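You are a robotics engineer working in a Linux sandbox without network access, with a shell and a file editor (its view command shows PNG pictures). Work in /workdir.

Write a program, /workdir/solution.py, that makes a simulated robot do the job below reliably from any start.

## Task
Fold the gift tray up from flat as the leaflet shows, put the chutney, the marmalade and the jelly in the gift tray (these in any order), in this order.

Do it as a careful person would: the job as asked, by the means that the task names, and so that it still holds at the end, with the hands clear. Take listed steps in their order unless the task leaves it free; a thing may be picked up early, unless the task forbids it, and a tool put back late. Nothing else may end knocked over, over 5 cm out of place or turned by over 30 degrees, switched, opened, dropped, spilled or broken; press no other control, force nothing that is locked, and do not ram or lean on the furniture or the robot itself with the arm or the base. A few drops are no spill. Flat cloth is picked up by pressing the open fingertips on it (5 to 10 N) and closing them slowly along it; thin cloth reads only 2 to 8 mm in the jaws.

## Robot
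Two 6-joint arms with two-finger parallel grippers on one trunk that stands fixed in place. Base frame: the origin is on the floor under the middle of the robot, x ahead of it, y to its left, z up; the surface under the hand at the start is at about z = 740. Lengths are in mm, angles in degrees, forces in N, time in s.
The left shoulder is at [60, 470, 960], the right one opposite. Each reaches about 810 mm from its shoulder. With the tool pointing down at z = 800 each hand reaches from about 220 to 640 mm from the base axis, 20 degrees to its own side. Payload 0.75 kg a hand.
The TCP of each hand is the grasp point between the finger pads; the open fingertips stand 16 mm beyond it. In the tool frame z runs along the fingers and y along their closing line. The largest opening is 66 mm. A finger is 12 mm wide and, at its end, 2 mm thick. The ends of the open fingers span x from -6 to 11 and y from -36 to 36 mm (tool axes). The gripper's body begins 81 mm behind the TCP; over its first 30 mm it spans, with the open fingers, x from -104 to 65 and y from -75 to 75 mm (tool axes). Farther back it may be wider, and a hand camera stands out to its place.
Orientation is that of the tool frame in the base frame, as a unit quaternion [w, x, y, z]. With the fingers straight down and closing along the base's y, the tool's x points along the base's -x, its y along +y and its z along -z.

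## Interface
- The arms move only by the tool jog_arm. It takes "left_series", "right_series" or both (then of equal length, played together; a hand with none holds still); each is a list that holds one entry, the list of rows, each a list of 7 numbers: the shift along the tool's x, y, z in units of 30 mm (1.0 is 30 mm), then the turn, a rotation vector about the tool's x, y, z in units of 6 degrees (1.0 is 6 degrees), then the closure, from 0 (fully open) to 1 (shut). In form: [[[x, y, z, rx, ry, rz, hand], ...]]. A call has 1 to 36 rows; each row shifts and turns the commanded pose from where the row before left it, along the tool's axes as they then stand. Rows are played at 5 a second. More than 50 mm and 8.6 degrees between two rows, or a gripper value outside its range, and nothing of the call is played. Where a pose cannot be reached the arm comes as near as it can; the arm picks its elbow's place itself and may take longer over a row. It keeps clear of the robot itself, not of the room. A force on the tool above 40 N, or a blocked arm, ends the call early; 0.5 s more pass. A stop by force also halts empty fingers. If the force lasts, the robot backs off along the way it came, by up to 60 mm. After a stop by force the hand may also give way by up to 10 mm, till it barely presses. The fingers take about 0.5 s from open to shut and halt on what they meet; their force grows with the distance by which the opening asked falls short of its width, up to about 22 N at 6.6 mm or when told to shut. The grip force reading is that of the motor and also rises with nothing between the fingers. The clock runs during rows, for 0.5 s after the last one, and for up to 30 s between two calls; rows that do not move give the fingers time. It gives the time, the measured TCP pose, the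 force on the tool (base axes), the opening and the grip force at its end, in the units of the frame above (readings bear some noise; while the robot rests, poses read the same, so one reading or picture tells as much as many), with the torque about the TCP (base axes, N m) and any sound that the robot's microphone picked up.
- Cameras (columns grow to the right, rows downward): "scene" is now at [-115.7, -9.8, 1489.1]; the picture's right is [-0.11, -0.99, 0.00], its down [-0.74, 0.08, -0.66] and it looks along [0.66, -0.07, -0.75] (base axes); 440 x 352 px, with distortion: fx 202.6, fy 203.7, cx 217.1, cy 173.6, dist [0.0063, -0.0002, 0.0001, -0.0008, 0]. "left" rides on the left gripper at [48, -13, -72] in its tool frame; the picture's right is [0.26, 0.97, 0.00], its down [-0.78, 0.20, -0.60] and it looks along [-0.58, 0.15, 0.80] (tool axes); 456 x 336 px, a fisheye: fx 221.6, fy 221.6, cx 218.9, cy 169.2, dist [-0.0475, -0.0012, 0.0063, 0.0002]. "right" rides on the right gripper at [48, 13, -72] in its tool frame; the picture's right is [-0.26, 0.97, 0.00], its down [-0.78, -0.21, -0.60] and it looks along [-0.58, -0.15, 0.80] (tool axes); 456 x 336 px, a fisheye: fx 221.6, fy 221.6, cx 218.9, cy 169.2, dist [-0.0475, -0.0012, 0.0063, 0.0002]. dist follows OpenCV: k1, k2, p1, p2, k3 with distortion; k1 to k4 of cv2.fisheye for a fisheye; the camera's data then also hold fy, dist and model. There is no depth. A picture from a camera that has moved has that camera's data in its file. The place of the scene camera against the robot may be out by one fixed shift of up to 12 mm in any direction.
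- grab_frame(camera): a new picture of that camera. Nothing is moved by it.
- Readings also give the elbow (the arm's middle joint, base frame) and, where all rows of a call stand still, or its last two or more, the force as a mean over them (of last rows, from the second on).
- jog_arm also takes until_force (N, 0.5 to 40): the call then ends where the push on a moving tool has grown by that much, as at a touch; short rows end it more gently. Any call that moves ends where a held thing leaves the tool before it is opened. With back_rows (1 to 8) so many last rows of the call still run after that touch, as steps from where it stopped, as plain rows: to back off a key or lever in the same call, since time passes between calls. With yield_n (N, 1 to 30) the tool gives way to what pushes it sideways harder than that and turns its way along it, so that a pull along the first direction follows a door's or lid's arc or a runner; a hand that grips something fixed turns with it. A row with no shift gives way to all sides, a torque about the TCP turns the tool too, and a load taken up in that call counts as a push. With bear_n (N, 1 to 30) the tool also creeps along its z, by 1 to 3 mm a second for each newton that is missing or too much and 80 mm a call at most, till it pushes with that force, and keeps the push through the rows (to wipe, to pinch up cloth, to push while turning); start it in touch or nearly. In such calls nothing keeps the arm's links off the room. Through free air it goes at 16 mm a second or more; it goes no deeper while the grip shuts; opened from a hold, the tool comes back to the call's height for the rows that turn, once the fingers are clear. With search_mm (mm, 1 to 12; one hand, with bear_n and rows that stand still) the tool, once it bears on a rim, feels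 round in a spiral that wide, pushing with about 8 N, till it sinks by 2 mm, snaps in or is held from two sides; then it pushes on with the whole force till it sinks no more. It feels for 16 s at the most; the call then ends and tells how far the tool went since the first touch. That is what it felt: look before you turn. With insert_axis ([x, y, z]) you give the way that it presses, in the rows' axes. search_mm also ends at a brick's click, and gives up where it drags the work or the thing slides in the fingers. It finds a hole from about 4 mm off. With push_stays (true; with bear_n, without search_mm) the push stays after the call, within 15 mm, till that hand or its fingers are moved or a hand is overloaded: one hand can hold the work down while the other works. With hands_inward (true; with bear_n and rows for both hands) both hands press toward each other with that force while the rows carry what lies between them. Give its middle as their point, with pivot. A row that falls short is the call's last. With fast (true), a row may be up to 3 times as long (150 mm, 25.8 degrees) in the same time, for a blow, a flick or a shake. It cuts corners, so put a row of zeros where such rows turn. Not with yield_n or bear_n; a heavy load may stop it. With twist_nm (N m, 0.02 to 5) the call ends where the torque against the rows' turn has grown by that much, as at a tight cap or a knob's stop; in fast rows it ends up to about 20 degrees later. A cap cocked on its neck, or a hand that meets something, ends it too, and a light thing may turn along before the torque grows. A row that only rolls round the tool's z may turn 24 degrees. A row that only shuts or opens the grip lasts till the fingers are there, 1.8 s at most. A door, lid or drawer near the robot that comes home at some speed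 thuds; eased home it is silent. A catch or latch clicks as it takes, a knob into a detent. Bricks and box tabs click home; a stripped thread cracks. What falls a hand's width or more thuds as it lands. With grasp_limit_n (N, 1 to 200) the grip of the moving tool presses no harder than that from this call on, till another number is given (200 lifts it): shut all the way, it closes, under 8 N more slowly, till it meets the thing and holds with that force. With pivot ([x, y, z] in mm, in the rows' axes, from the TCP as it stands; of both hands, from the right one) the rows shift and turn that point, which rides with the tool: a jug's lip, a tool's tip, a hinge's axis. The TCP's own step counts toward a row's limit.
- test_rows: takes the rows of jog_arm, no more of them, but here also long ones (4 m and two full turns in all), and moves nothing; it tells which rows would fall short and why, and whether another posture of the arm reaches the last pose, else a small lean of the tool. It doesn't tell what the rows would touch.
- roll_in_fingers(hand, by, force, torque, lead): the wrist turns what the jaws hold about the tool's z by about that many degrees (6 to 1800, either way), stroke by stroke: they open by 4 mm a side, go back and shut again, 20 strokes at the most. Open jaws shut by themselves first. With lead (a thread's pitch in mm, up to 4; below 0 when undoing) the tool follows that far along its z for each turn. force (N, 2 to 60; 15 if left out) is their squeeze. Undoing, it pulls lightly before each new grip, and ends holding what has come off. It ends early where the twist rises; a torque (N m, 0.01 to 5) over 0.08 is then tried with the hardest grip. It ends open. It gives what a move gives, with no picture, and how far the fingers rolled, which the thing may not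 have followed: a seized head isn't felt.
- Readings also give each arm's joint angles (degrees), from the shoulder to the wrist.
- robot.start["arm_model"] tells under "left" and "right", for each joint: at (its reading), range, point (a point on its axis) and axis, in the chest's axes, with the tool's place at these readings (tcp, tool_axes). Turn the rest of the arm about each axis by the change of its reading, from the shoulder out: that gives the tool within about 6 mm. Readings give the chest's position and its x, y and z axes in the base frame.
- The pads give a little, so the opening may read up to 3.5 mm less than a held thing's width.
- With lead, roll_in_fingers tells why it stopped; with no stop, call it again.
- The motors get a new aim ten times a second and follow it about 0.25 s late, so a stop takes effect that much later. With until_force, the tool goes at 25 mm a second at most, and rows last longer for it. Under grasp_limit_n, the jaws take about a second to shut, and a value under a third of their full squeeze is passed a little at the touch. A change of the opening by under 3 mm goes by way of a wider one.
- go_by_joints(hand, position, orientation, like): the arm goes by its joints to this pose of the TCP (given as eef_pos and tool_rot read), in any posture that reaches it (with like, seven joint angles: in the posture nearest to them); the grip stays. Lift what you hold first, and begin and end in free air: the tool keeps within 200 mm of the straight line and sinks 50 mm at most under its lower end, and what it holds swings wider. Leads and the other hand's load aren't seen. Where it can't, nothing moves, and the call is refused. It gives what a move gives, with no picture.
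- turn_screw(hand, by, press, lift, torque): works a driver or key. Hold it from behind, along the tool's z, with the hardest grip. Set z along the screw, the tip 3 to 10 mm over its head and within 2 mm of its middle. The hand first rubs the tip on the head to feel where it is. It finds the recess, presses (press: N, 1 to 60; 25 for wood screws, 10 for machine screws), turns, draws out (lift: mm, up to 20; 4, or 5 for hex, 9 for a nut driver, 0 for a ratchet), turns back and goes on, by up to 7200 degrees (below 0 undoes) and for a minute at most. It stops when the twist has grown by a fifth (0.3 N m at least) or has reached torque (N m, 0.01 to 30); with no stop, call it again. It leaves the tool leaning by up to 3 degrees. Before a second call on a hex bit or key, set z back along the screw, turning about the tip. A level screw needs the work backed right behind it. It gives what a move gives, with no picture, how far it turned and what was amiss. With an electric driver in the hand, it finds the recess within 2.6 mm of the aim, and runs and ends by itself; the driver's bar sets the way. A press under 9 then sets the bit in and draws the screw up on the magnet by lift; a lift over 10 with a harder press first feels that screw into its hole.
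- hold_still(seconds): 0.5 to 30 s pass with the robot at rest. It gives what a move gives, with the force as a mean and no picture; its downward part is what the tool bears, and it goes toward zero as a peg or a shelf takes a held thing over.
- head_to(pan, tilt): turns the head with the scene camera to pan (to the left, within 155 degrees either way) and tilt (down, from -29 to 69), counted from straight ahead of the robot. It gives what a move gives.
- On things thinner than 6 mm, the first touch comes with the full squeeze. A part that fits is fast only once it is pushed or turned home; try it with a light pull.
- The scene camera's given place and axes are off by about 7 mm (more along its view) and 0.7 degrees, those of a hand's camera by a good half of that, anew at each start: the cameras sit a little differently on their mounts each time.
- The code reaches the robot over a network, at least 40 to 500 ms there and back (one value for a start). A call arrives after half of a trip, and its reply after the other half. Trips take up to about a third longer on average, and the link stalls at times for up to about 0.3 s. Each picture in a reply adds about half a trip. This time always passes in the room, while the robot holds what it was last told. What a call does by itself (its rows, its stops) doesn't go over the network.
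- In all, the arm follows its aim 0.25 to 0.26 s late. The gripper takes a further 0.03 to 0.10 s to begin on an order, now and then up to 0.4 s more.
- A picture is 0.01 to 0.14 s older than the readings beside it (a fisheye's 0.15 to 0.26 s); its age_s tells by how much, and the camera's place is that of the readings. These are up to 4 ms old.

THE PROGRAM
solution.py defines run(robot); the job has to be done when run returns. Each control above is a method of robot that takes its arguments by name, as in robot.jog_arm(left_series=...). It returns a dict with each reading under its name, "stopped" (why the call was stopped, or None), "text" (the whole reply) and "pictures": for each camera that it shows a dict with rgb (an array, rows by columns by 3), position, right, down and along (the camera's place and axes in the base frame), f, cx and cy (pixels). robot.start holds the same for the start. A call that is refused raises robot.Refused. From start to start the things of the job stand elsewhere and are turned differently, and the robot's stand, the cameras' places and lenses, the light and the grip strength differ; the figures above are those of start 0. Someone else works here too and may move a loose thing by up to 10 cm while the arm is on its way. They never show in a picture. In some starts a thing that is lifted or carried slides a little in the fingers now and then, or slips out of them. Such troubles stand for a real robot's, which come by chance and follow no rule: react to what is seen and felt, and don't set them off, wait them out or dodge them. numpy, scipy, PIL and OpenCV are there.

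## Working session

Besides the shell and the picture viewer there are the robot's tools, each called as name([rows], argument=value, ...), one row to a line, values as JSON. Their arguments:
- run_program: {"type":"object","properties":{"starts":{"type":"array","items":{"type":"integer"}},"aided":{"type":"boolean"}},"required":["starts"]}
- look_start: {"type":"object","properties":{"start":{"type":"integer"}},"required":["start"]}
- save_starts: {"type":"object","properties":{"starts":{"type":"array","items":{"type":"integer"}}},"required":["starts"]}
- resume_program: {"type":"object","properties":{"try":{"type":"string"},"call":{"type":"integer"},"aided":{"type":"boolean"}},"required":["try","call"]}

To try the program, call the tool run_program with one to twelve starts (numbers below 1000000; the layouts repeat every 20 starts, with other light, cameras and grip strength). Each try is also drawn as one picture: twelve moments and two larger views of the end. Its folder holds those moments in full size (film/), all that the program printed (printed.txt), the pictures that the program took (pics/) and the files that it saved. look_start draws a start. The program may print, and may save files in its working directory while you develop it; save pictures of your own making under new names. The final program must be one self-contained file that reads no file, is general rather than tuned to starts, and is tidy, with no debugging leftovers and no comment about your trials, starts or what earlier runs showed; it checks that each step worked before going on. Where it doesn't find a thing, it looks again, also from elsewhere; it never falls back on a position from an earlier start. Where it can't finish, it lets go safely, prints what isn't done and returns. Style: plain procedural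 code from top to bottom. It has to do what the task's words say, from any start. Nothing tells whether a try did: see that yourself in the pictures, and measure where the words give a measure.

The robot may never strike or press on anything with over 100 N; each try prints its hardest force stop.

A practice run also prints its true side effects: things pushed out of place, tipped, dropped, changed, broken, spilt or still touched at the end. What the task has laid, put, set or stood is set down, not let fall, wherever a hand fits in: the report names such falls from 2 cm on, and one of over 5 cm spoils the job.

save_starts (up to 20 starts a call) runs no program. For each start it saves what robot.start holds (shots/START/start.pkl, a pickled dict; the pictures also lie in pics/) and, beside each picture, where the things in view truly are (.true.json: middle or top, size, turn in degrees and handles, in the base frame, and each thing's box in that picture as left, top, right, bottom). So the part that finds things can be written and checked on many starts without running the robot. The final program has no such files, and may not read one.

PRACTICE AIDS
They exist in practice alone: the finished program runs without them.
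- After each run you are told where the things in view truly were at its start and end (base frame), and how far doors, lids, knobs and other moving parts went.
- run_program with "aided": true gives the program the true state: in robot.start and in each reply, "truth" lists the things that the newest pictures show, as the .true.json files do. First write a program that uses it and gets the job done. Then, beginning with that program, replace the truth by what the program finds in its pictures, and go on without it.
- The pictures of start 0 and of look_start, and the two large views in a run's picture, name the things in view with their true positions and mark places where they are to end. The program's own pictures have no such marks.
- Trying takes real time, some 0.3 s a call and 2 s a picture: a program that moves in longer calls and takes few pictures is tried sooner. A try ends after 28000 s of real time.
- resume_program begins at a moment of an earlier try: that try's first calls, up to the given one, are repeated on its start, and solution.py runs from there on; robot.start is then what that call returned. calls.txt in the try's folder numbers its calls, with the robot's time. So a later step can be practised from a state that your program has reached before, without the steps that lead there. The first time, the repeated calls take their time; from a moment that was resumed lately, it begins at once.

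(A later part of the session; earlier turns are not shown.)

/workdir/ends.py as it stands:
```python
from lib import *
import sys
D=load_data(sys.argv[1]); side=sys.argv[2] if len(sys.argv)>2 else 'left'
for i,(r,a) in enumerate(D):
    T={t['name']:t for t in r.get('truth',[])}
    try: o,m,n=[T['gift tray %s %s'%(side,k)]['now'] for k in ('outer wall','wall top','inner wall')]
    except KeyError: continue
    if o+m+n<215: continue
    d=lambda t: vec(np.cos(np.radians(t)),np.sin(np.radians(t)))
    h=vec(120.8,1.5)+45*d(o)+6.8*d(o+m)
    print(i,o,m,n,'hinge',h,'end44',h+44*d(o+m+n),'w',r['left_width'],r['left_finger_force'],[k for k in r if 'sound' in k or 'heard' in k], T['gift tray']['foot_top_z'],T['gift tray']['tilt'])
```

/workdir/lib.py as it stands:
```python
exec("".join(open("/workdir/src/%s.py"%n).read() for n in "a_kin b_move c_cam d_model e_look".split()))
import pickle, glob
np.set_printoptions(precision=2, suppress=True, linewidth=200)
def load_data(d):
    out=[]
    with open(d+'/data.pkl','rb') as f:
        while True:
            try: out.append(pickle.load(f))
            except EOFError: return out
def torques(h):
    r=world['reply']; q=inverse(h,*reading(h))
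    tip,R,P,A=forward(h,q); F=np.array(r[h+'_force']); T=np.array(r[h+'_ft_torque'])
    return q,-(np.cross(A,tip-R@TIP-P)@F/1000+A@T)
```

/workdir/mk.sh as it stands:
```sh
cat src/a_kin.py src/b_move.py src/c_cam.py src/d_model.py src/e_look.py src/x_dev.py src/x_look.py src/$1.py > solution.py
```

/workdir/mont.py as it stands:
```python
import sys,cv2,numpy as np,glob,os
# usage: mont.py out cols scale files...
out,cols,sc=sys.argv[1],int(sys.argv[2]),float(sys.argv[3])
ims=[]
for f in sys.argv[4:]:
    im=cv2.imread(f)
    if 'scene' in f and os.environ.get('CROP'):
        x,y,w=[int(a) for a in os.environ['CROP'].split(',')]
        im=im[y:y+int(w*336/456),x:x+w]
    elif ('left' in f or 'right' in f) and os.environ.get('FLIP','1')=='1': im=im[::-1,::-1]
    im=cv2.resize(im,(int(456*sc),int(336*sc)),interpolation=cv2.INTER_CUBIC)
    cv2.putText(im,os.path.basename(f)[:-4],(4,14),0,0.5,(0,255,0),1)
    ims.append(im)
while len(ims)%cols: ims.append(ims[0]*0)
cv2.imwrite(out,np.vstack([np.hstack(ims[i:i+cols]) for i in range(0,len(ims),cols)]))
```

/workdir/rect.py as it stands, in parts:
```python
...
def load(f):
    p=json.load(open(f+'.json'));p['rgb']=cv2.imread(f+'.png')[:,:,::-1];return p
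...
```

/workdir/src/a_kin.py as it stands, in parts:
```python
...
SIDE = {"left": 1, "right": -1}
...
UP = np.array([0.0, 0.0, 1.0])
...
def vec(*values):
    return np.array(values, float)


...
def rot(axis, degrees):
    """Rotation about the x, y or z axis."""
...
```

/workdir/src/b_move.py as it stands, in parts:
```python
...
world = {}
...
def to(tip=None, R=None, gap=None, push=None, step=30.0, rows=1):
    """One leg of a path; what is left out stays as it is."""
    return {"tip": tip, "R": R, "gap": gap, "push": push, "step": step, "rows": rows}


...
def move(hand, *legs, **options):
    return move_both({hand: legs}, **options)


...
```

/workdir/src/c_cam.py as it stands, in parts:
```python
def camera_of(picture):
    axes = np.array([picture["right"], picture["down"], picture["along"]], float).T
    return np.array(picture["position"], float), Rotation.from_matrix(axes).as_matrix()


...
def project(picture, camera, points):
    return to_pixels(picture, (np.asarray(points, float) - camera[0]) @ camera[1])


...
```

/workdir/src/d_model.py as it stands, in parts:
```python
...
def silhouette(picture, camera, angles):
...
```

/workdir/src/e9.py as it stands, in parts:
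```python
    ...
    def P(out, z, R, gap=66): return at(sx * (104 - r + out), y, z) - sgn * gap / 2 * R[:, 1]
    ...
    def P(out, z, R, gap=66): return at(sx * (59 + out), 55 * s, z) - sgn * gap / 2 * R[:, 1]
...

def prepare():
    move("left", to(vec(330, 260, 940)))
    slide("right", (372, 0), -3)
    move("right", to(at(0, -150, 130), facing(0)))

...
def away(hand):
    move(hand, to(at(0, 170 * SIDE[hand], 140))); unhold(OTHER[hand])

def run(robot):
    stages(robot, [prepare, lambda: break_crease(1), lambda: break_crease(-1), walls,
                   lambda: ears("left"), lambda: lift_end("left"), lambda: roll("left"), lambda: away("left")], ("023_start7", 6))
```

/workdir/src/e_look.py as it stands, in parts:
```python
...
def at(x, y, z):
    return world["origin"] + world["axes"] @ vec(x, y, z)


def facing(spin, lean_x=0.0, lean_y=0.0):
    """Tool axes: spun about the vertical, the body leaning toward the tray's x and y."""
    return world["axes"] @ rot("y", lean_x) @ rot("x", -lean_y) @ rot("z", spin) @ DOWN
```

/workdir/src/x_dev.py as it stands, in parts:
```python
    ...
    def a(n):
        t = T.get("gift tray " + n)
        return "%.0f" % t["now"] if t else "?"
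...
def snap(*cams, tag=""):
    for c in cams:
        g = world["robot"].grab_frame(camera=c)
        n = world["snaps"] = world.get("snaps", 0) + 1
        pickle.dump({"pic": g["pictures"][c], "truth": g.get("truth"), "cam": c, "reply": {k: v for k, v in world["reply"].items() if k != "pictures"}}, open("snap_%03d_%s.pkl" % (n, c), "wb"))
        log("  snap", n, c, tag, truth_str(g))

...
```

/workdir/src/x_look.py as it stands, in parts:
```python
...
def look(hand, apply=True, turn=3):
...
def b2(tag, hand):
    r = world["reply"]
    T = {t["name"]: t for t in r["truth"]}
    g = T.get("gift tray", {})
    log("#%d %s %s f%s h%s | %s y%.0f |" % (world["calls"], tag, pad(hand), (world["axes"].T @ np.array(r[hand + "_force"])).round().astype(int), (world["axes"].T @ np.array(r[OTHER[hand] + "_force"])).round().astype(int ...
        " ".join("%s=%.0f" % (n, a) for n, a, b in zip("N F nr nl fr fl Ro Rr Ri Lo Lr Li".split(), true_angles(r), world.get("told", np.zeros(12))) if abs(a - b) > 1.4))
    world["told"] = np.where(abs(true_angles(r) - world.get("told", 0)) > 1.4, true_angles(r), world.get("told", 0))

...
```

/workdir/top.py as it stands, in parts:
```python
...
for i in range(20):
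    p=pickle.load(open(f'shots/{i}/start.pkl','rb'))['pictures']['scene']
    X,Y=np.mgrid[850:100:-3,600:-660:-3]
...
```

resume_program(try="023_start7", call=123, aided=true)

```text
start 7: the program ran to its end; ended at 279 s after 24 calls; force stops 0; side effects: none; picture: runs/028_start7/film.png
truly, at the start (base frame, mm): gift tray middle [373.0, -82.0, 741.0], turned -87.0 degrees; chutney middle [445.0, 258.0, 771.0], turned -23.0 degrees; gift tray inside top [377.0, -82.0, 743.0], turned -87.0 degrees; marmalade middle [546.0, -201.0, 771.0], turned 76.0 degrees; jelly middle [421.0, -435.0, 771.0], turned 110.0 degrees; gift tray right inner wall middle [384.0, -276.0, 741.0], turned to -0.0 degrees (shut 90.0, open 0.0); gift tray right wall top middle [383.0, -251.0, 741.0], turned to -0.0 degrees (shut 90.0, open 0.0); gift tray right back ear middle [461.0, -220.0, 741.0], turned to -0.0 degrees (shut 90.0, open 0.0); gift tray right outer wall middle [381.0, -225.0, 741.0], turned to 0.0 degrees (shut 90.0, open 0.0); gift tray left wall top middle [362.0, 87.0, 741.0], turned to -0.0 degrees (shut 90.0, open 0.0); gift tray left inner wall middle [361.0, 113.0, 741.0], turned to -0.0 degrees (shut 90.0, open 0.0); gift tray left outer wall middle [364.0, 61.0, 741.0], turned to 0.0 degrees (shut 90.0, open 0.0); gift tray left front ear middle [284.0, 56.0, 741.0], turned to -0.0 degrees (shut 90.0, open 0.0); gift tray right front ear middle [301.0, -229.0, 741.0], turned to 0.0 degrees (shut 90.0, open 0.0); gift tray left back ear middle [444.0, 66.0, 741.0], turned to 0.0 degrees (shut 90.0, open 0.0); gift tray front wall middle [291.0, -87.0, 741.0], turned to -0.0 degrees (shut 90.0, open 0.0)
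truly, at the end (base frame, mm): gift tray middle [370.0, -14.0, 741.0], turned -89.0 degrees; chutney middle [445.0, 258.0, 771.0], turned -23.0 degrees; gift tray inside top [374.0, -14.0, 743.0], turned -89.0 degrees; marmalade middle [546.0, -201.0, 771.0], turned 76.0 degrees; jelly middle [421.0, -435.0, 771.0], turned 110.0 degrees; gift tray left wall top middle [367.0, 104.0, 787.0], turned to 80.7 degrees (shut 90.0, open 0.0); gift tray left outer wall middle [367.0, 107.0, 764.0], turned to 89.4 degrees (shut 90.0, open 0.0); gift tray left inner wall middle [367.0, 100.0, 766.0], turned to 98.3 degrees (shut 90.0, open 0.0); gift tray left back ear middle [403.0, 105.0, 765.0], turned to 89.4 degrees (shut 90.0, open 0.0); gift tray left front ear middle [331.0, 103.0, 765.0], turned to 89.4 degrees (shut 90.0, open 0.0); gift tray right back ear middle [448.0, -151.0, 761.0], turned to -32.4 degrees (shut 90.0, open 0.0); gift tray right outer wall middle [374.0, -157.0, 742.0], turned to 0.4 degrees (shut 90.0, open 0.0); gift tray right wall top middle [374.0, -183.0, 742.0], turned to -0.0 degrees (shut 90.0, open 0.0); gift tray right front ear middle [298.0, -155.0, 761.0], turned to -33.6 degrees (shut 90.0, open 0.0); gift tray right inner wall middle [375.0, -209.0, 742.0], turned to 0.0 degrees (shut 90.0, open 0.0); gift tray back wall middle [431.0, -12.0, 764.0], turned to 84.1 degrees (shut 90.0, open 0.0)
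truly, parts that move: gift tray right inner wall turns from 90 (shut) to 0 (open) degrees: -0 at the start, -0 to -0 on the way, 0 at the end; gift tray right wall top turns from 90 (shut) to 0 (open) degrees: -0 at the start, -0 to -0 on the way, -0 at the end; gift tray right back ear turns from 90 (shut) to 0 (open) degrees: -0 at the start, -32.4 to -0 on the way, -32.4 at the end; gift tray right outer wall turns from 90 (shut) to 0 (open) degrees: 0 at the start, 0 to 1.1 on the way, 0.4 at the end; gift tray left wall top turns from 90 (shut) to 0 (open) degrees: -0 at the start, -0 to 92 on the way, 80.7 at the end; gift tray left inner wall turns from 90 (shut) to 0 (open) degrees: -0 at the start, -0 to 109.6 on the way, 98.3 at the end; gift tray left outer wall turns from 90 (shut) to 0 (open) degrees: 0 at the start, 0 to 91.3 on the way, 89.4 at the end; gift tray left front ear turns from 90 (shut) to 0 (open) degrees: -0 at the start, -0 to 97.9 on the way, 89.4 at the end
```

```bash
cd /workdir; d=$(ls -d runs/* | tail -1); grep -v "snap\|look" $d/log.txt | sed 's/ h\[[-0-9 ]*\]//' | cut -c1-200|tail -n +4; python3 ends.py $d
```

```text
#107 up 90 [ -1.5 117.1  88.6] f[-6  7  0] | [370 -11 741] y2 | fl=89 Lo=87
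#108 over w66.0 g0 [-0.4 96.4 56.5] f[ 2 -2  7] | [370 -11 741] y2 | fl=92 Lr=69 Li=11
#109 out w65.8 g0 [ 2.1 84.1 50.7] f[-6  9  4] | [370 -11 741] y2 | F=82 nl=96 fl=100 Lo=91 Lr=78
#110 down w50.3 g0 [ 3.5 79.4 34.2] f[-5  6  5] | [370 -11 741] y2 | F=83 nl=98 fl=99 Lr=74 Li=44
   !! 111 ['stopped in row 6 (left hand): the held thing left the tool; the commanded pose is now the measured one']
#112 narrow w27.2 g1 [ 2.2 94.3 23.7] f[ 2 -2  5] | [370 -11 741] y2 | N=84 nl=90 fl=90 Lo=88 Lr=91 Li=56
#113 down w27.2 g0 [ 1.3 95.1 10.8] f[ 0 -1  4] | [370 -11 741] y2 | Li=66
#114 close w18.7 g8 [ -1.  103.4  11.2] f[ 5 -9  0] | [368 -10 741] y2 | Lr=81 Li=85
#115 close w8.6 g14 [ -0.2 112.4  11.7] f[ 2 -3  0] | [369 -10 742] y2 | Lo=90 Lr=70 Li=110
   !! 116 ['heard: click, click']
#116 push w8.9 g14 [  0.5 112.4   8. ] f[-2  1 22] | [369 -10 742] y2 | Lr=81 Li=99
#117 rock w9.8 g18 [ -0.7 112.4   4.4] f[-8 11 19] | [369 -11 741] y2 | 
#119 open w29.8 g0 [  1.1 101.    4.8] f[-2  3 -2] | [370 -14 741] y1 | 
#120 seat w0.0 g26 [ -2.  117.5  48.5] f[-2  2 17] | [370 -14 741] y1 | 
#122 clear [  1.6  84.5 111.1] f[ 0  0 -4] | [370 -14 741] y1 | 
== stage 7 call 145
== stage 8 call 147
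7 87.5 89.5 52.9 hinge [115.97  46.81] end44 [87.63 13.16] w 30.0 0.9 [] [740.0, 743.0] 0
8 88.0 91.0 56.2 hinge [115.57  46.59] end44 [90.46 10.46] w 27.2 0.9 [] [740.0, 743.0] 0
9 88.5 92.0 65.9 hinge [115.18  46.43] end44 [97.56  6.11] w 27.2 0.2 [] [740.0, 743.0] 0
10 88.5 81.3 85.0 hinge [115.29  47.69] end44 [103.75   5.23] w 18.7 7.6 [] [740.0, 743.0] 0
11 89.9 70.5 109.6 hinge [114.47  48.78] end44 [114.47   4.78] w 8.6 14.0 [] [740.0, 743.0] 0
12 89.5 81.1 99.4 hinge [114.48  47.61] end44 [114.48   3.61] w 8.9 13.9 ['heard'] [740.0, 743.0] 0
13 90.6 81.1 99.4 hinge [113.6   47.48] end44 [114.44   3.49] w 9.8 17.9 [] [740.0, 743.0] 0
14 90.6 81.1 99.4 hinge [113.6   47.48] end44 [114.44   3.49] w 9.8 17.7 [] [740.0, 744.0] 0
15 89.4 80.6 98.4 hinge [114.57  47.68] end44 [113.35   3.7 ] w 29.8 0.0 [] [740.0, 743.0] 0
16 90.5 80.6 98.4 hinge [113.69  47.55] end44 [113.31   3.55] w 0.0 25.9 [] [740.0, 743.0] 0
17 89.4 80.7 98.3 hinge [114.57  47.67] end44 [113.34   3.68] w 0.0 25.8 [] [740.0, 743.0] 0
18 89.4 80.7 98.3 hinge [114.57  47.67] end44 [113.34   3.68] w 66.0 0.1 [] [740.0, 743.0] 0
19 89.4 80.7 98.3 hinge [114.57  47.67] end44 [113.34   3.68] w 66.0 0.1 [] [740.0, 743.0] 0
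20 89.4 80.7 98.3 hinge [114.57  47.67] end44 [113.34   3.68] w 66.0 0.0 [] [740.0, 743.0] 0
```

```bash
cd /workdir; python3 - <<'E'
s=open('src/e9.py').read()
s=s.replace('def prepare():','''def seat(hand):
    sy = SIDE[hand]; world["sgn"] = 0
    R = facing(0)
    look(hand)
    move(hand, to(at(0, sy * 112, 70), R, 0))
    for y in (111, 114):
        move(hand, to(at(0, sy * y, 60)), to(at(0, sy * y, 45), push=-18 * UP, rows=6), to(rows=2)); b2("seat", hand)
        move(hand, to(at(0, sy * y, 60), push=0 * UP, rows=4)); b2("off", hand)
    for sx in (1, -1):
        move(hand, to(at(sx * 85, sy * 60, 65)), to(at(sx * 85, sy * 60, 38), step=10), to(at(sx * 62, sy * 60, 38), push=-sx * 2 * world["axes"][:, 0], step=4), to(rows=2)); b2("wall", hand)
        move(hand, to(at(sx * 85, sy * 60, 38), push=0 * UP, step=3), to(at(sx * 85, sy * 60, 70))); b2("off", hand)
    move(hand, to(at(0, sy * 70, 90), gap=66), to(rows=2)); snap(hand)
    move(hand, to(at(0, sy * 60, 70), facing(50)), to(rows=2)); snap(hand, "scene")

def prepare():''').replace('lambda: away("left")], ("023_start7", 6)','lambda: seat("left")], ("028_start7", 7)')
open('src/e9.py','w').write(s)
E
sh mk.sh e9
```

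```text
(no output)
```

resume_program(try="028_start7", call=145, aided=true)

```text
start 7: the program ran to its end; ended at 301 s after 15 calls; force stops 0; side effects: gift tray is still touched; picture: runs/029_start7/film.png
truly, at the start (base frame, mm): gift tray middle [373.0, -82.0, 741.0], turned -87.0 degrees; chutney middle [445.0, 258.0, 771.0], turned -23.0 degrees; gift tray inside top [377.0, -82.0, 743.0], turned -87.0 degrees; marmalade middle [546.0, -201.0, 771.0], turned 76.0 degrees; jelly middle [421.0, -435.0, 771.0], turned 110.0 degrees; gift tray right inner wall middle [384.0, -276.0, 741.0], turned to -0.0 degrees (shut 90.0, open 0.0); gift tray right wall top middle [383.0, -251.0, 741.0], turned to -0.0 degrees (shut 90.0, open 0.0); gift tray right back ear middle [461.0, -220.0, 741.0], turned to -0.0 degrees (shut 90.0, open 0.0); gift tray right outer wall middle [381.0, -225.0, 741.0], turned to 0.0 degrees (shut 90.0, open 0.0); gift tray left wall top middle [362.0, 87.0, 741.0], turned to -0.0 degrees (shut 90.0, open 0.0); gift tray left inner wall middle [361.0, 113.0, 741.0], turned to -0.0 degrees (shut 90.0, open 0.0); gift tray left outer wall middle [364.0, 61.0, 741.0], turned to 0.0 degrees (shut 90.0, open 0.0); gift tray left front ear middle [284.0, 56.0, 741.0], turned to -0.0 degrees (shut 90.0, open 0.0); gift tray right front ear middle [301.0, -229.0, 741.0], turned to 0.0 degrees (shut 90.0, open 0.0); gift tray left back ear middle [444.0, 66.0, 741.0], turned to 0.0 degrees (shut 90.0, open 0.0); gift tray front wall middle [291.0, -87.0, 741.0], turned to -0.0 degrees (shut 90.0, open 0.0)
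truly, at the end (base frame, mm): gift tray middle [388.0, -17.0, 741.0], turned -82.0 degrees; chutney middle [445.0, 258.0, 771.0], turned -23.0 degrees; gift tray inside top [392.0, -16.0, 743.0], turned -82.0 degrees; marmalade middle [546.0, -201.0, 771.0], turned 76.0 degrees; jelly middle [421.0, -435.0, 771.0], turned 110.0 degrees; gift tray front wall middle [328.0, -26.0, 764.0], turned to 84.3 degrees (shut 90.0, open 0.0); gift tray left wall top middle [372.0, 100.0, 787.0], turned to 89.4 degrees (shut 90.0, open 0.0); gift tray back wall middle [449.0, -9.0, 764.0], turned to 85.2 degrees (shut 90.0, open 0.0); gift tray left inner wall middle [373.0, 96.0, 765.0], turned to 89.7 degrees (shut 90.0, open 0.0); gift tray left outer wall middle [372.0, 103.0, 764.0], turned to 89.3 degrees (shut 90.0, open 0.0); gift tray left back ear middle [407.0, 104.0, 765.0], turned to 89.4 degrees (shut 90.0, open 0.0); gift tray left front ear middle [337.0, 95.0, 765.0], turned to 89.4 degrees (shut 90.0, open 0.0); gift tray right outer wall middle [408.0, -159.0, 742.0], turned to 0.2 degrees (shut 90.0, open 0.0); gift tray right front ear middle [333.0, -165.0, 761.0], turned to -33.6 degrees (shut 90.0, open 0.0); gift tray right wall top middle [412.0, -185.0, 742.0], turned to -0.0 degrees (shut 90.0, open 0.0); gift tray right inner wall middle [415.0, -210.0, 742.0], turned to 0.0 degrees (shut 90.0, open 0.0)
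truly, parts that move: gift tray right inner wall turns from 90 (shut) to 0 (open) degrees: -0 at the start, -0 to -0 on the way, 0 at the end; gift tray right wall top turns from 90 (shut) to 0 (open) degrees: -0 at the start, -0 to -0 on the way, -0 at the end; gift tray right back ear turns from 90 (shut) to 0 (open) degrees: -0 at the start, -32.4 to -0 on the way, -32.4 at the end; gift tray right outer wall turns from 90 (shut) to 0 (open) degrees: 0 at the start, 0 to 1.1 on the way, 0.2 at the end; gift tray left wall top turns from 90 (shut) to 0 (open) degrees: -0 at the start, -0 to 92 on the way, 89.4 at the end; gift tray left inner wall turns from 90 (shut) to 0 (open) degrees: -0 at the start, -0 to 109.6 on the way, 89.7 at the end; gift tray left outer wall turns from 90 (shut) to 0 (open) degrees: 0 at the start, 0 to 91.3 on the way, 89.3 at the end; gift tray left front ear turns from 90 (shut) to 0 (open) degrees: -0 at the start, -0 to 97.9 on the way, 89.4 at the end
```

```bash
cd /workdir; d=$(ls -d runs/* | tail -1); grep -v "snap" $d/log.txt | sed 's/ h\[[-0-9 ]*\]//' | cut -c1-200; python3 ends.py $d; CROP=140,140,160 python3 mont.py v/a.png 2 1.5 $(ls $d/pics/*.png | tail -4)
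```

```text
== stage 7 call 145
  look 24 left shift [-3.5 -0.9  3.2] twist [ 2.8 -4.5  0.5] 75 0.89 tips [  0.1  88.2 114. ] [ -1.  154.2 112.8]
#124 seat [  1.  111.4  50.6] f[-1  4 27] | [370 -14 741] y1 | Lr=89 Li=92
#125 off [  0.5 110.6  60.3] f[ 0  1 -4] | [370 -14 741] y1 | Li=90
#126 seat [  0.1 114.7  52.5] f[-4  3 33] | [370 -14 741] y1 | 
#127 off [  1.4 113.5  59. ] f[ 0  0 -4] | [370 -14 741] y1 | 
#128 wall [57.1 57.1 37. ] f[ 12 -11  -3] | [364 -15 741] y4 | F=85
#129 off [86.8 59.9 68.9] f[ 4 -4 -4] | [364 -15 741] y4 | 
#130 wall [-57.6  52.5  51.2] f[-7  5 11] | [389 -18 741] y8 | N=92
#131 off [-82.2  58.9  70.2] f[ 1  1 -4] | [388 -17 741] y8 | N=84
== stage 8 call 160
0 89.4 80.7 98.3 hinge [114.57  47.67] end44 [113.34   3.68] w 0.0 25.1 [] [740.0, 743.0] 0
1 90.7 88.9 91.6 hinge [113.45  46.54] end44 [114.37   2.55] w 0.0 25.1 [] [740.0, 743.0] 0
2 89.3 89.3 89.8 hinge [114.55  46.66] end44 [113.32   2.68] w 0.0 25.0 [] [740.0, 743.0] 0
3 90.7 89.6 89.5 hinge [113.45  46.46] end44 [113.3    2.46] w 0.0 24.6 [] [740.0, 743.0] 0
4 89.3 89.6 89.5 hinge [114.55  46.63] end44 [113.32   2.64] w 0.0 25.6 [] [740.0, 743.0] 0
5 89.3 89.6 89.5 hinge [114.55  46.63] end44 [113.32   2.64] w 0.0 25.1 [] [740.0, 743.0] 0
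6 89.3 89.6 89.5 hinge [114.55  46.63] end44 [113.32   2.64] w 0.0 25.3 [] [740.0, 743.0] 0
7 89.3 89.5 89.6 hinge [114.55  46.64] end44 [113.32   2.66] w 0.0 25.0 [] [740.0, 743.0] 0
8 89.3 89.4 89.7 hinge [114.55  46.65] end44 [113.32   2.67] w 0.0 25.0 [] [740.0, 743.0] 0
9 89.3 89.4 89.7 hinge [114.55  46.65] end44 [113.32   2.67] w 66.0 0.0 [] [740.0, 743.0] 0
10 89.3 89.4 89.7 hinge [114.55  46.65] end44 [113.32   2.67] w 66.0 0.0 [] [740.0, 743.0] 0
```

View /workdir/v/a.png

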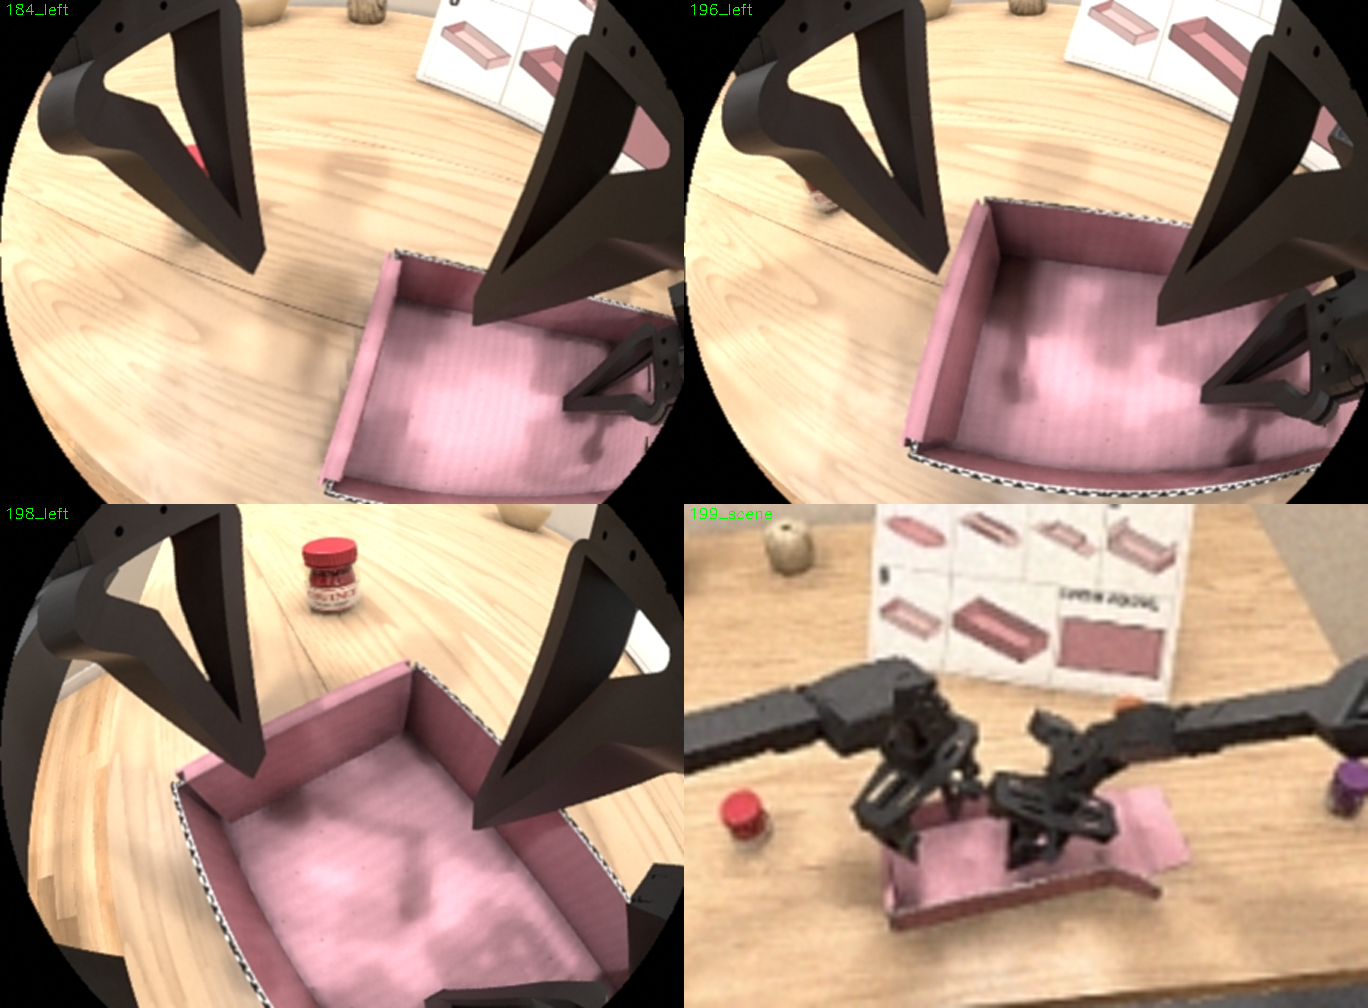

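```bash
cd /workdir; cat top.py; cat > top2.py <<'E'
from lib import *
import json
ims=[]
for s in range(20):
    S=pickle.load(open('shots/%d/start.pkl'%s,'rb')); P=S['pictures']['scene']; cam=camera_of(P)
    k=3.4
    Y,X=np.meshgrid(np.arange(650,-650,-k),np.arange(900,120,-k))
    px=project(P,cam,np.stack([X,Y,0*X+740],-1))
    im=cv2.remap(P['rgb'],px[...,0].astype('f'),px[...,1].astype('f'),cv2.INTER_CUBIC)[...,::-1].copy()
    q=lambda x,y:(int((650-y)/k),int((900-x)/k))
    for x in (200,300,400,500,600):
        for y in range(-600,601,100): cv2.circle(im,q(x,y),1,(255,0,0) if y else (0,0,255),-1)
    J=json.load(open(glob.glob('shots/%d/pics/*scene.true.json'%s)[0]))
    for t in (J if isinstance(J,list) else J['things']):
        if t['name'] in('chutney','marmalade','jelly'): cv2.circle(im,q(*t['centre'][:2]),7,(0,160,0),1)
    cv2.putText(im,str(s),(4,20),0,0.7,(0,0,255),2)
    ims.append(im)
cv2.imwrite('v/a.png',np.vstack([np.hstack(ims[i:i+4]) for i in range(0,20,4)]))
E
python3 top2.py
```

```text
for f in 'a_kin b_move c_cam d_model'.split(): exec(open(f'src/{f}.py').read())
import pickle
ims=[]
for i in range(20):
    p=pickle.load(open(f'shots/{i}/start.pkl','rb'))['pictures']['scene']
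    X,Y=np.mgrid[850:100:-3,600:-660:-3]
    im=sample(p['rgb'][:,:,::-1].copy(),project(p,camera_of(p),np.stack([X,Y,X*0+740],-1)))
    for x in range(200,801,100): im[(850-x)//3,::3]=(255,0,0)
    im[::3,200]=(255,0,0)
    cv2.putText(im,str(i),(5,20),0,0.7,(0,0,255),2)
    ims.append(im)
cv2.imwrite('v/a.png',np.vstack([np.hstack(ims[r*4:r*4+4]) for r in range(5)]))
```

View /workdir/v/a.png

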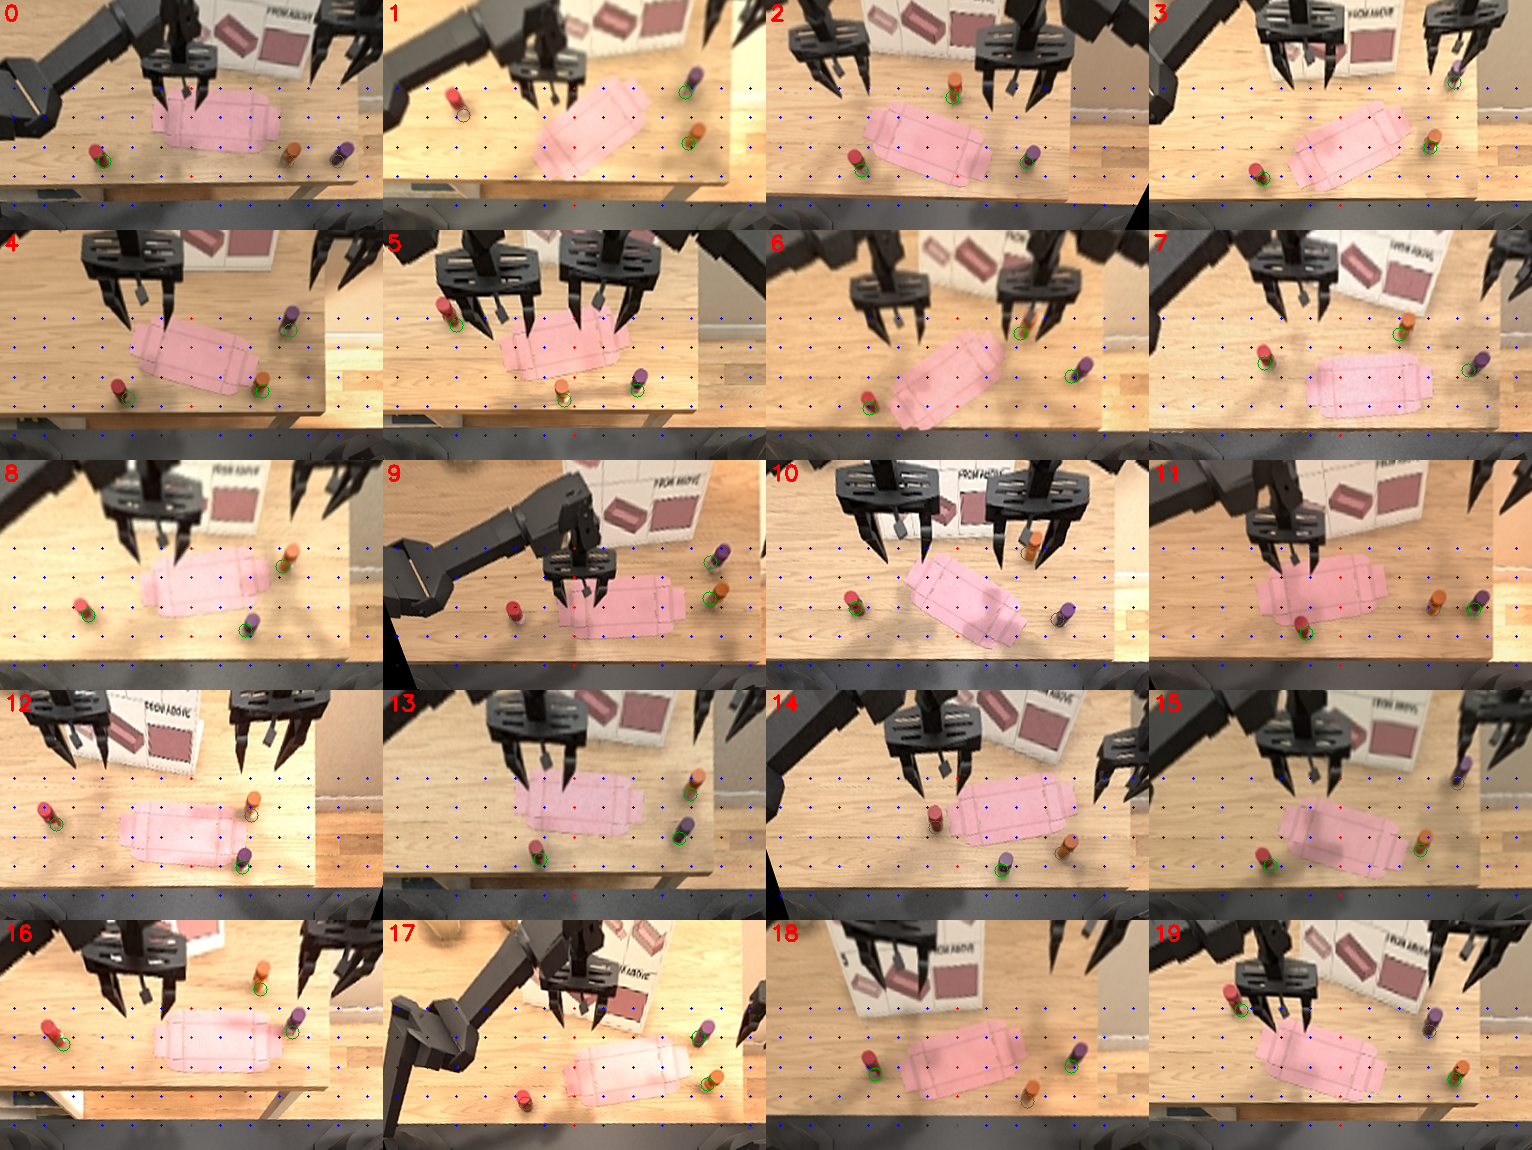

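```bash
cd /workdir; cat >> lib.py <<'E'
import json
def shot(s):
    S=pickle.load(open('/workdir/shots/%d/start.pkl'%s,'rb'))
    T={}
    for f in glob.glob('/workdir/shots/%d/pics/*.true.json'%s):
        J=json.load(open(f))
        T.update({t['name']:t for t in (J if isinstance(J,list) else J['things'])})
    return S,T
E
cat > col.py <<'E'
from lib import *
for s in range(20):
    S,T=shot(s); g=T['gift tray']; o=vec(*g['centre'][:2],740); A=rot('z',g['yaw']%180-90)
    line='%2d'%s
    for c in ('scene','left','right'):
        P=S['pictures'][c]; p,R=camera_of(P); cam=(A.T@(p-o),A.T@R)
        m=silhouette(P,cam,np.zeros(12)); k=7 if c=='scene' else 31
        ok=P['rgb'].max(2)>110
        i=(cv2.erode(m,np.ones((k,k)))>0)&ok; w=(cv2.dilate(m,np.ones((3*k,3*k)))>0)&(cv2.dilate(m,np.ones((k,k)))==0)&ok
        if i.sum()>30:
            f=lambda m:np.median(P['rgb'][m],0).astype(int)
            line+=' | %s %s'%(f(i),f(w))
    print(line)
print([ (k,t.get('centre'),t.get('size'),t.get('yaw'),t.get('tilt')) for k,t in T.items() if 'tray' not in k])
for s in range(20):
    S,T=shot(s); 
    print(s,[ (k[:4],[int(v) for v in t['centre'][:2]])+((int(t['yaw']),) if k not in('chutney','marmalade','jelly') else ()) for k,t in sorted(T.items()) if 'tray ' not in k])
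E
python3 col.py
```

```text
 0 | [220 162 166] [190 159 125] | [209 153 159] [185 156 123] | [232 157 155] [205 160 121]
 1 | [255 206 195] [243 198 143] | [247 181 171] [232 184 132] | [255 207 195] [254 210 152]
 2 | [246 178 180] [224 181 141] | [255 210 213] [251 212 166] | [255 215 222] [246 214 170]
 3 | [255 203 199] [247 203 154] | [252 191 193] [223 182 141] | [253 196 201] [220 183 144]
 4 | [222 160 158] [196 159 119] | [217 154 149] [184 145 106] | [208 151 149] [188 156 120]
 5 | [252 186 178] [235 192 143] | [231 175 177] [210 181 141] | [255 191 182] [238 194 142]
 6 | [249 183 178] [229 182 134] | [239 178 176] [216 172 129] | [248 181 174] [224 174 126]
 7 | [249 199 205] [241 201 159] | [237 199 210] [231 196 160] | [220 177 183] [220 190 152]
 8 | [255 218 214] [246 209 161] | [255 241 234] [255 234 177] | [255 237 234] [252 218 170]
 9 | [234 164 164] [206 161 121] | [255 187 189] [238 192 147] | [234 171 169] [212 174 131]
10 | [253 196 207] [235 198 160] | [242 183 189] [215 179 141] | [246 182 192] [236 197 159]
11 | [230 157 156] [209 161 121] | [220 155 157] [196 156 121] | [232 175 179] [210 180 142]
12 | [255 215 214] [254 221 172] | [227 191 190] [206 168 131] | [250 209 206] [249 217 167]
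13 | [230 182 187] [216 184 146] | [233 192 200] [214 189 152] | [253 200 203] [238 203 159]
14 | [241 181 186] [219 183 148] | [250 190 199] [229 196 159] | [255 212 226] [251 214 178]
15 | [217 160 160] [199 166 127] | [251 182 182] [223 184 142] | [216 153 148] [198 158 119]
16 | [255 222 216] [254 211 160] | [233 204 193] [231 194 143] | [255 221 222] [253 201 153]
17 | [255 226 210] [255 213 155] | [255 233 218] [255 222 160] | [255 245 228] [255 244 181]
18 | [237 162 155] [205 161 120] | [233 167 161] [203 169 127] | [249 176 169] [220 179 135]
19 | [249 183 184] [224 185 143] | [243 180 184] [210 173 134] | [254 195 200] [235 206 166]
[('chutney', [592.0, 334.0, 771.0], [47.0, 47.0, 62.0], 44.0, 0), ('marmalade', [359.0, -388.0, 771.0], [47.0, 47.0, 62.0], -114.0, 0), ('jelly', [522.0, -304.0, 771.0], [47.0, 47.0, 62.0], 49.0, 0)]
0 [('chut', [350, 295]), ('gift', [491, -93], 85), ('jell', [350, -497]), ('marm', [350, -329])]
1 [('chut', [508, 376]), ('gift', [450, -56], -52), ('jell', [584, -380]), ('marm', [412, -390])]
2 [('chut', [321, 324]), ('gift', [406, 103], -109), ('jell', [348, -236]), ('marm', [570, 15])]
3 [('chut', [294, 260]), ('gift', [407, -40], 117), ('jell', [621, -388]), ('marm', [399, -308])]
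4 [('chut', [328, 214]), ('gift', [472, -29], 74), ('jell', [558, -338]), ('marm', [350, -242])]
5 [('chut', [574, 400]), ('gift', [503, 22], -79), ('jell', [353, -216]), ('marm', [320, 33])]
6 [('chut', [293, 298]), ('gift', [388, 51], 126), ('jell', [401, -390]), ('marm', [549, -215])]
7 [('chut', [445, 258]), ('gift', [373, -82], -87), ('jell', [421, -435]), ('marm', [546, -201])]
8 [('chut', [372, 349]), ('gift', [487, -44], 97), ('jell', [322, -186]), ('marm', [537, -311])]
9 [('chut', [370, 199]), ('gift', [414, -152], -87), ('jell', [551, -465]), ('marm', [429, -459])]
10 [('chut', [395, 347]), ('gift', [427, -18], -121), ('jell', [357, -342]), ('marm', [583, -239])]
11 [('chut', [309, 114]), ('gift', [455, 53], -81), ('jell', [393, -455]), ('marm', [392, -318])]
12 [('chut', [444, 457]), ('gift', [406, 22], 86), ('jell', [297, -174]), ('marm', [474, -204])]
13 [('chut', [324, 114]), ('gift', [512, -23], -95), ('jell', [394, -358]), ('marm', [544, -394])]
14 [('chut', [434, 73]), ('gift', [491, -179], -80), ('jell', [288, -150]), ('marm', [345, -353])]
15 [('chut', [304, 237]), ('gift', [392, -14], -107), ('jell', [582, -399]), ('marm', [354, -274])]
16 [('chut', [476, 433]), ('gift', [479, -100], -90), ('jell', [519, -344]), ('marm', [663, -235])]
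17 [('chut', [277, 164]), ('gift', [400, -179], -81), ('jell', [499, -424]), ('marm', [341, -452])]
18 [('chut', [375, 279]), ('gift', [411, -17], 106), ('jell', [401, -389]), ('marm', [282, -239])]
19 [('chut', [592, 334]), ('gift', [422, 58], -107), ('jell', [522, -304]), ('marm', [359, -388])]
```

```bash
cd /workdir; cat > col.py <<'E'
from lib import *
crops=[];st={}
for s in range(20):
    S,T=shot(s)
    for c in ('scene','left','right'):
        P=S['pictures'][c]; cam=camera_of(P)
        for n in ('chutney','marmalade','jelly'):
            p=vec(*T[n]['centre'][:2],802); u,v=project(P,cam,p)
            H,W=P['rgb'].shape[:2]
            r=14 if c=='scene' else 40
            if r<u<W-r and r<v<H-r:
                im=cv2.resize(P['rgb'][int(v)-r:int(v)+r,int(u)-r:int(u)+r],(96,96),interpolation=cv2.INTER_CUBIC)
                if c!='scene' or s in(0,8,13,16,17,18): crops.append((n,c,im))
crops.sort(key=lambda a:a[:2]); ims=[c[2][...,::-1] for c in crops]
while len(ims)%14: ims.append(ims[0]*0)
cv2.imwrite('v/a.png',np.vstack([np.hstack(ims[i:i+14]) for i in range(0,len(ims),14)]))
E
python3 col.py
```

```text
(no output)
```

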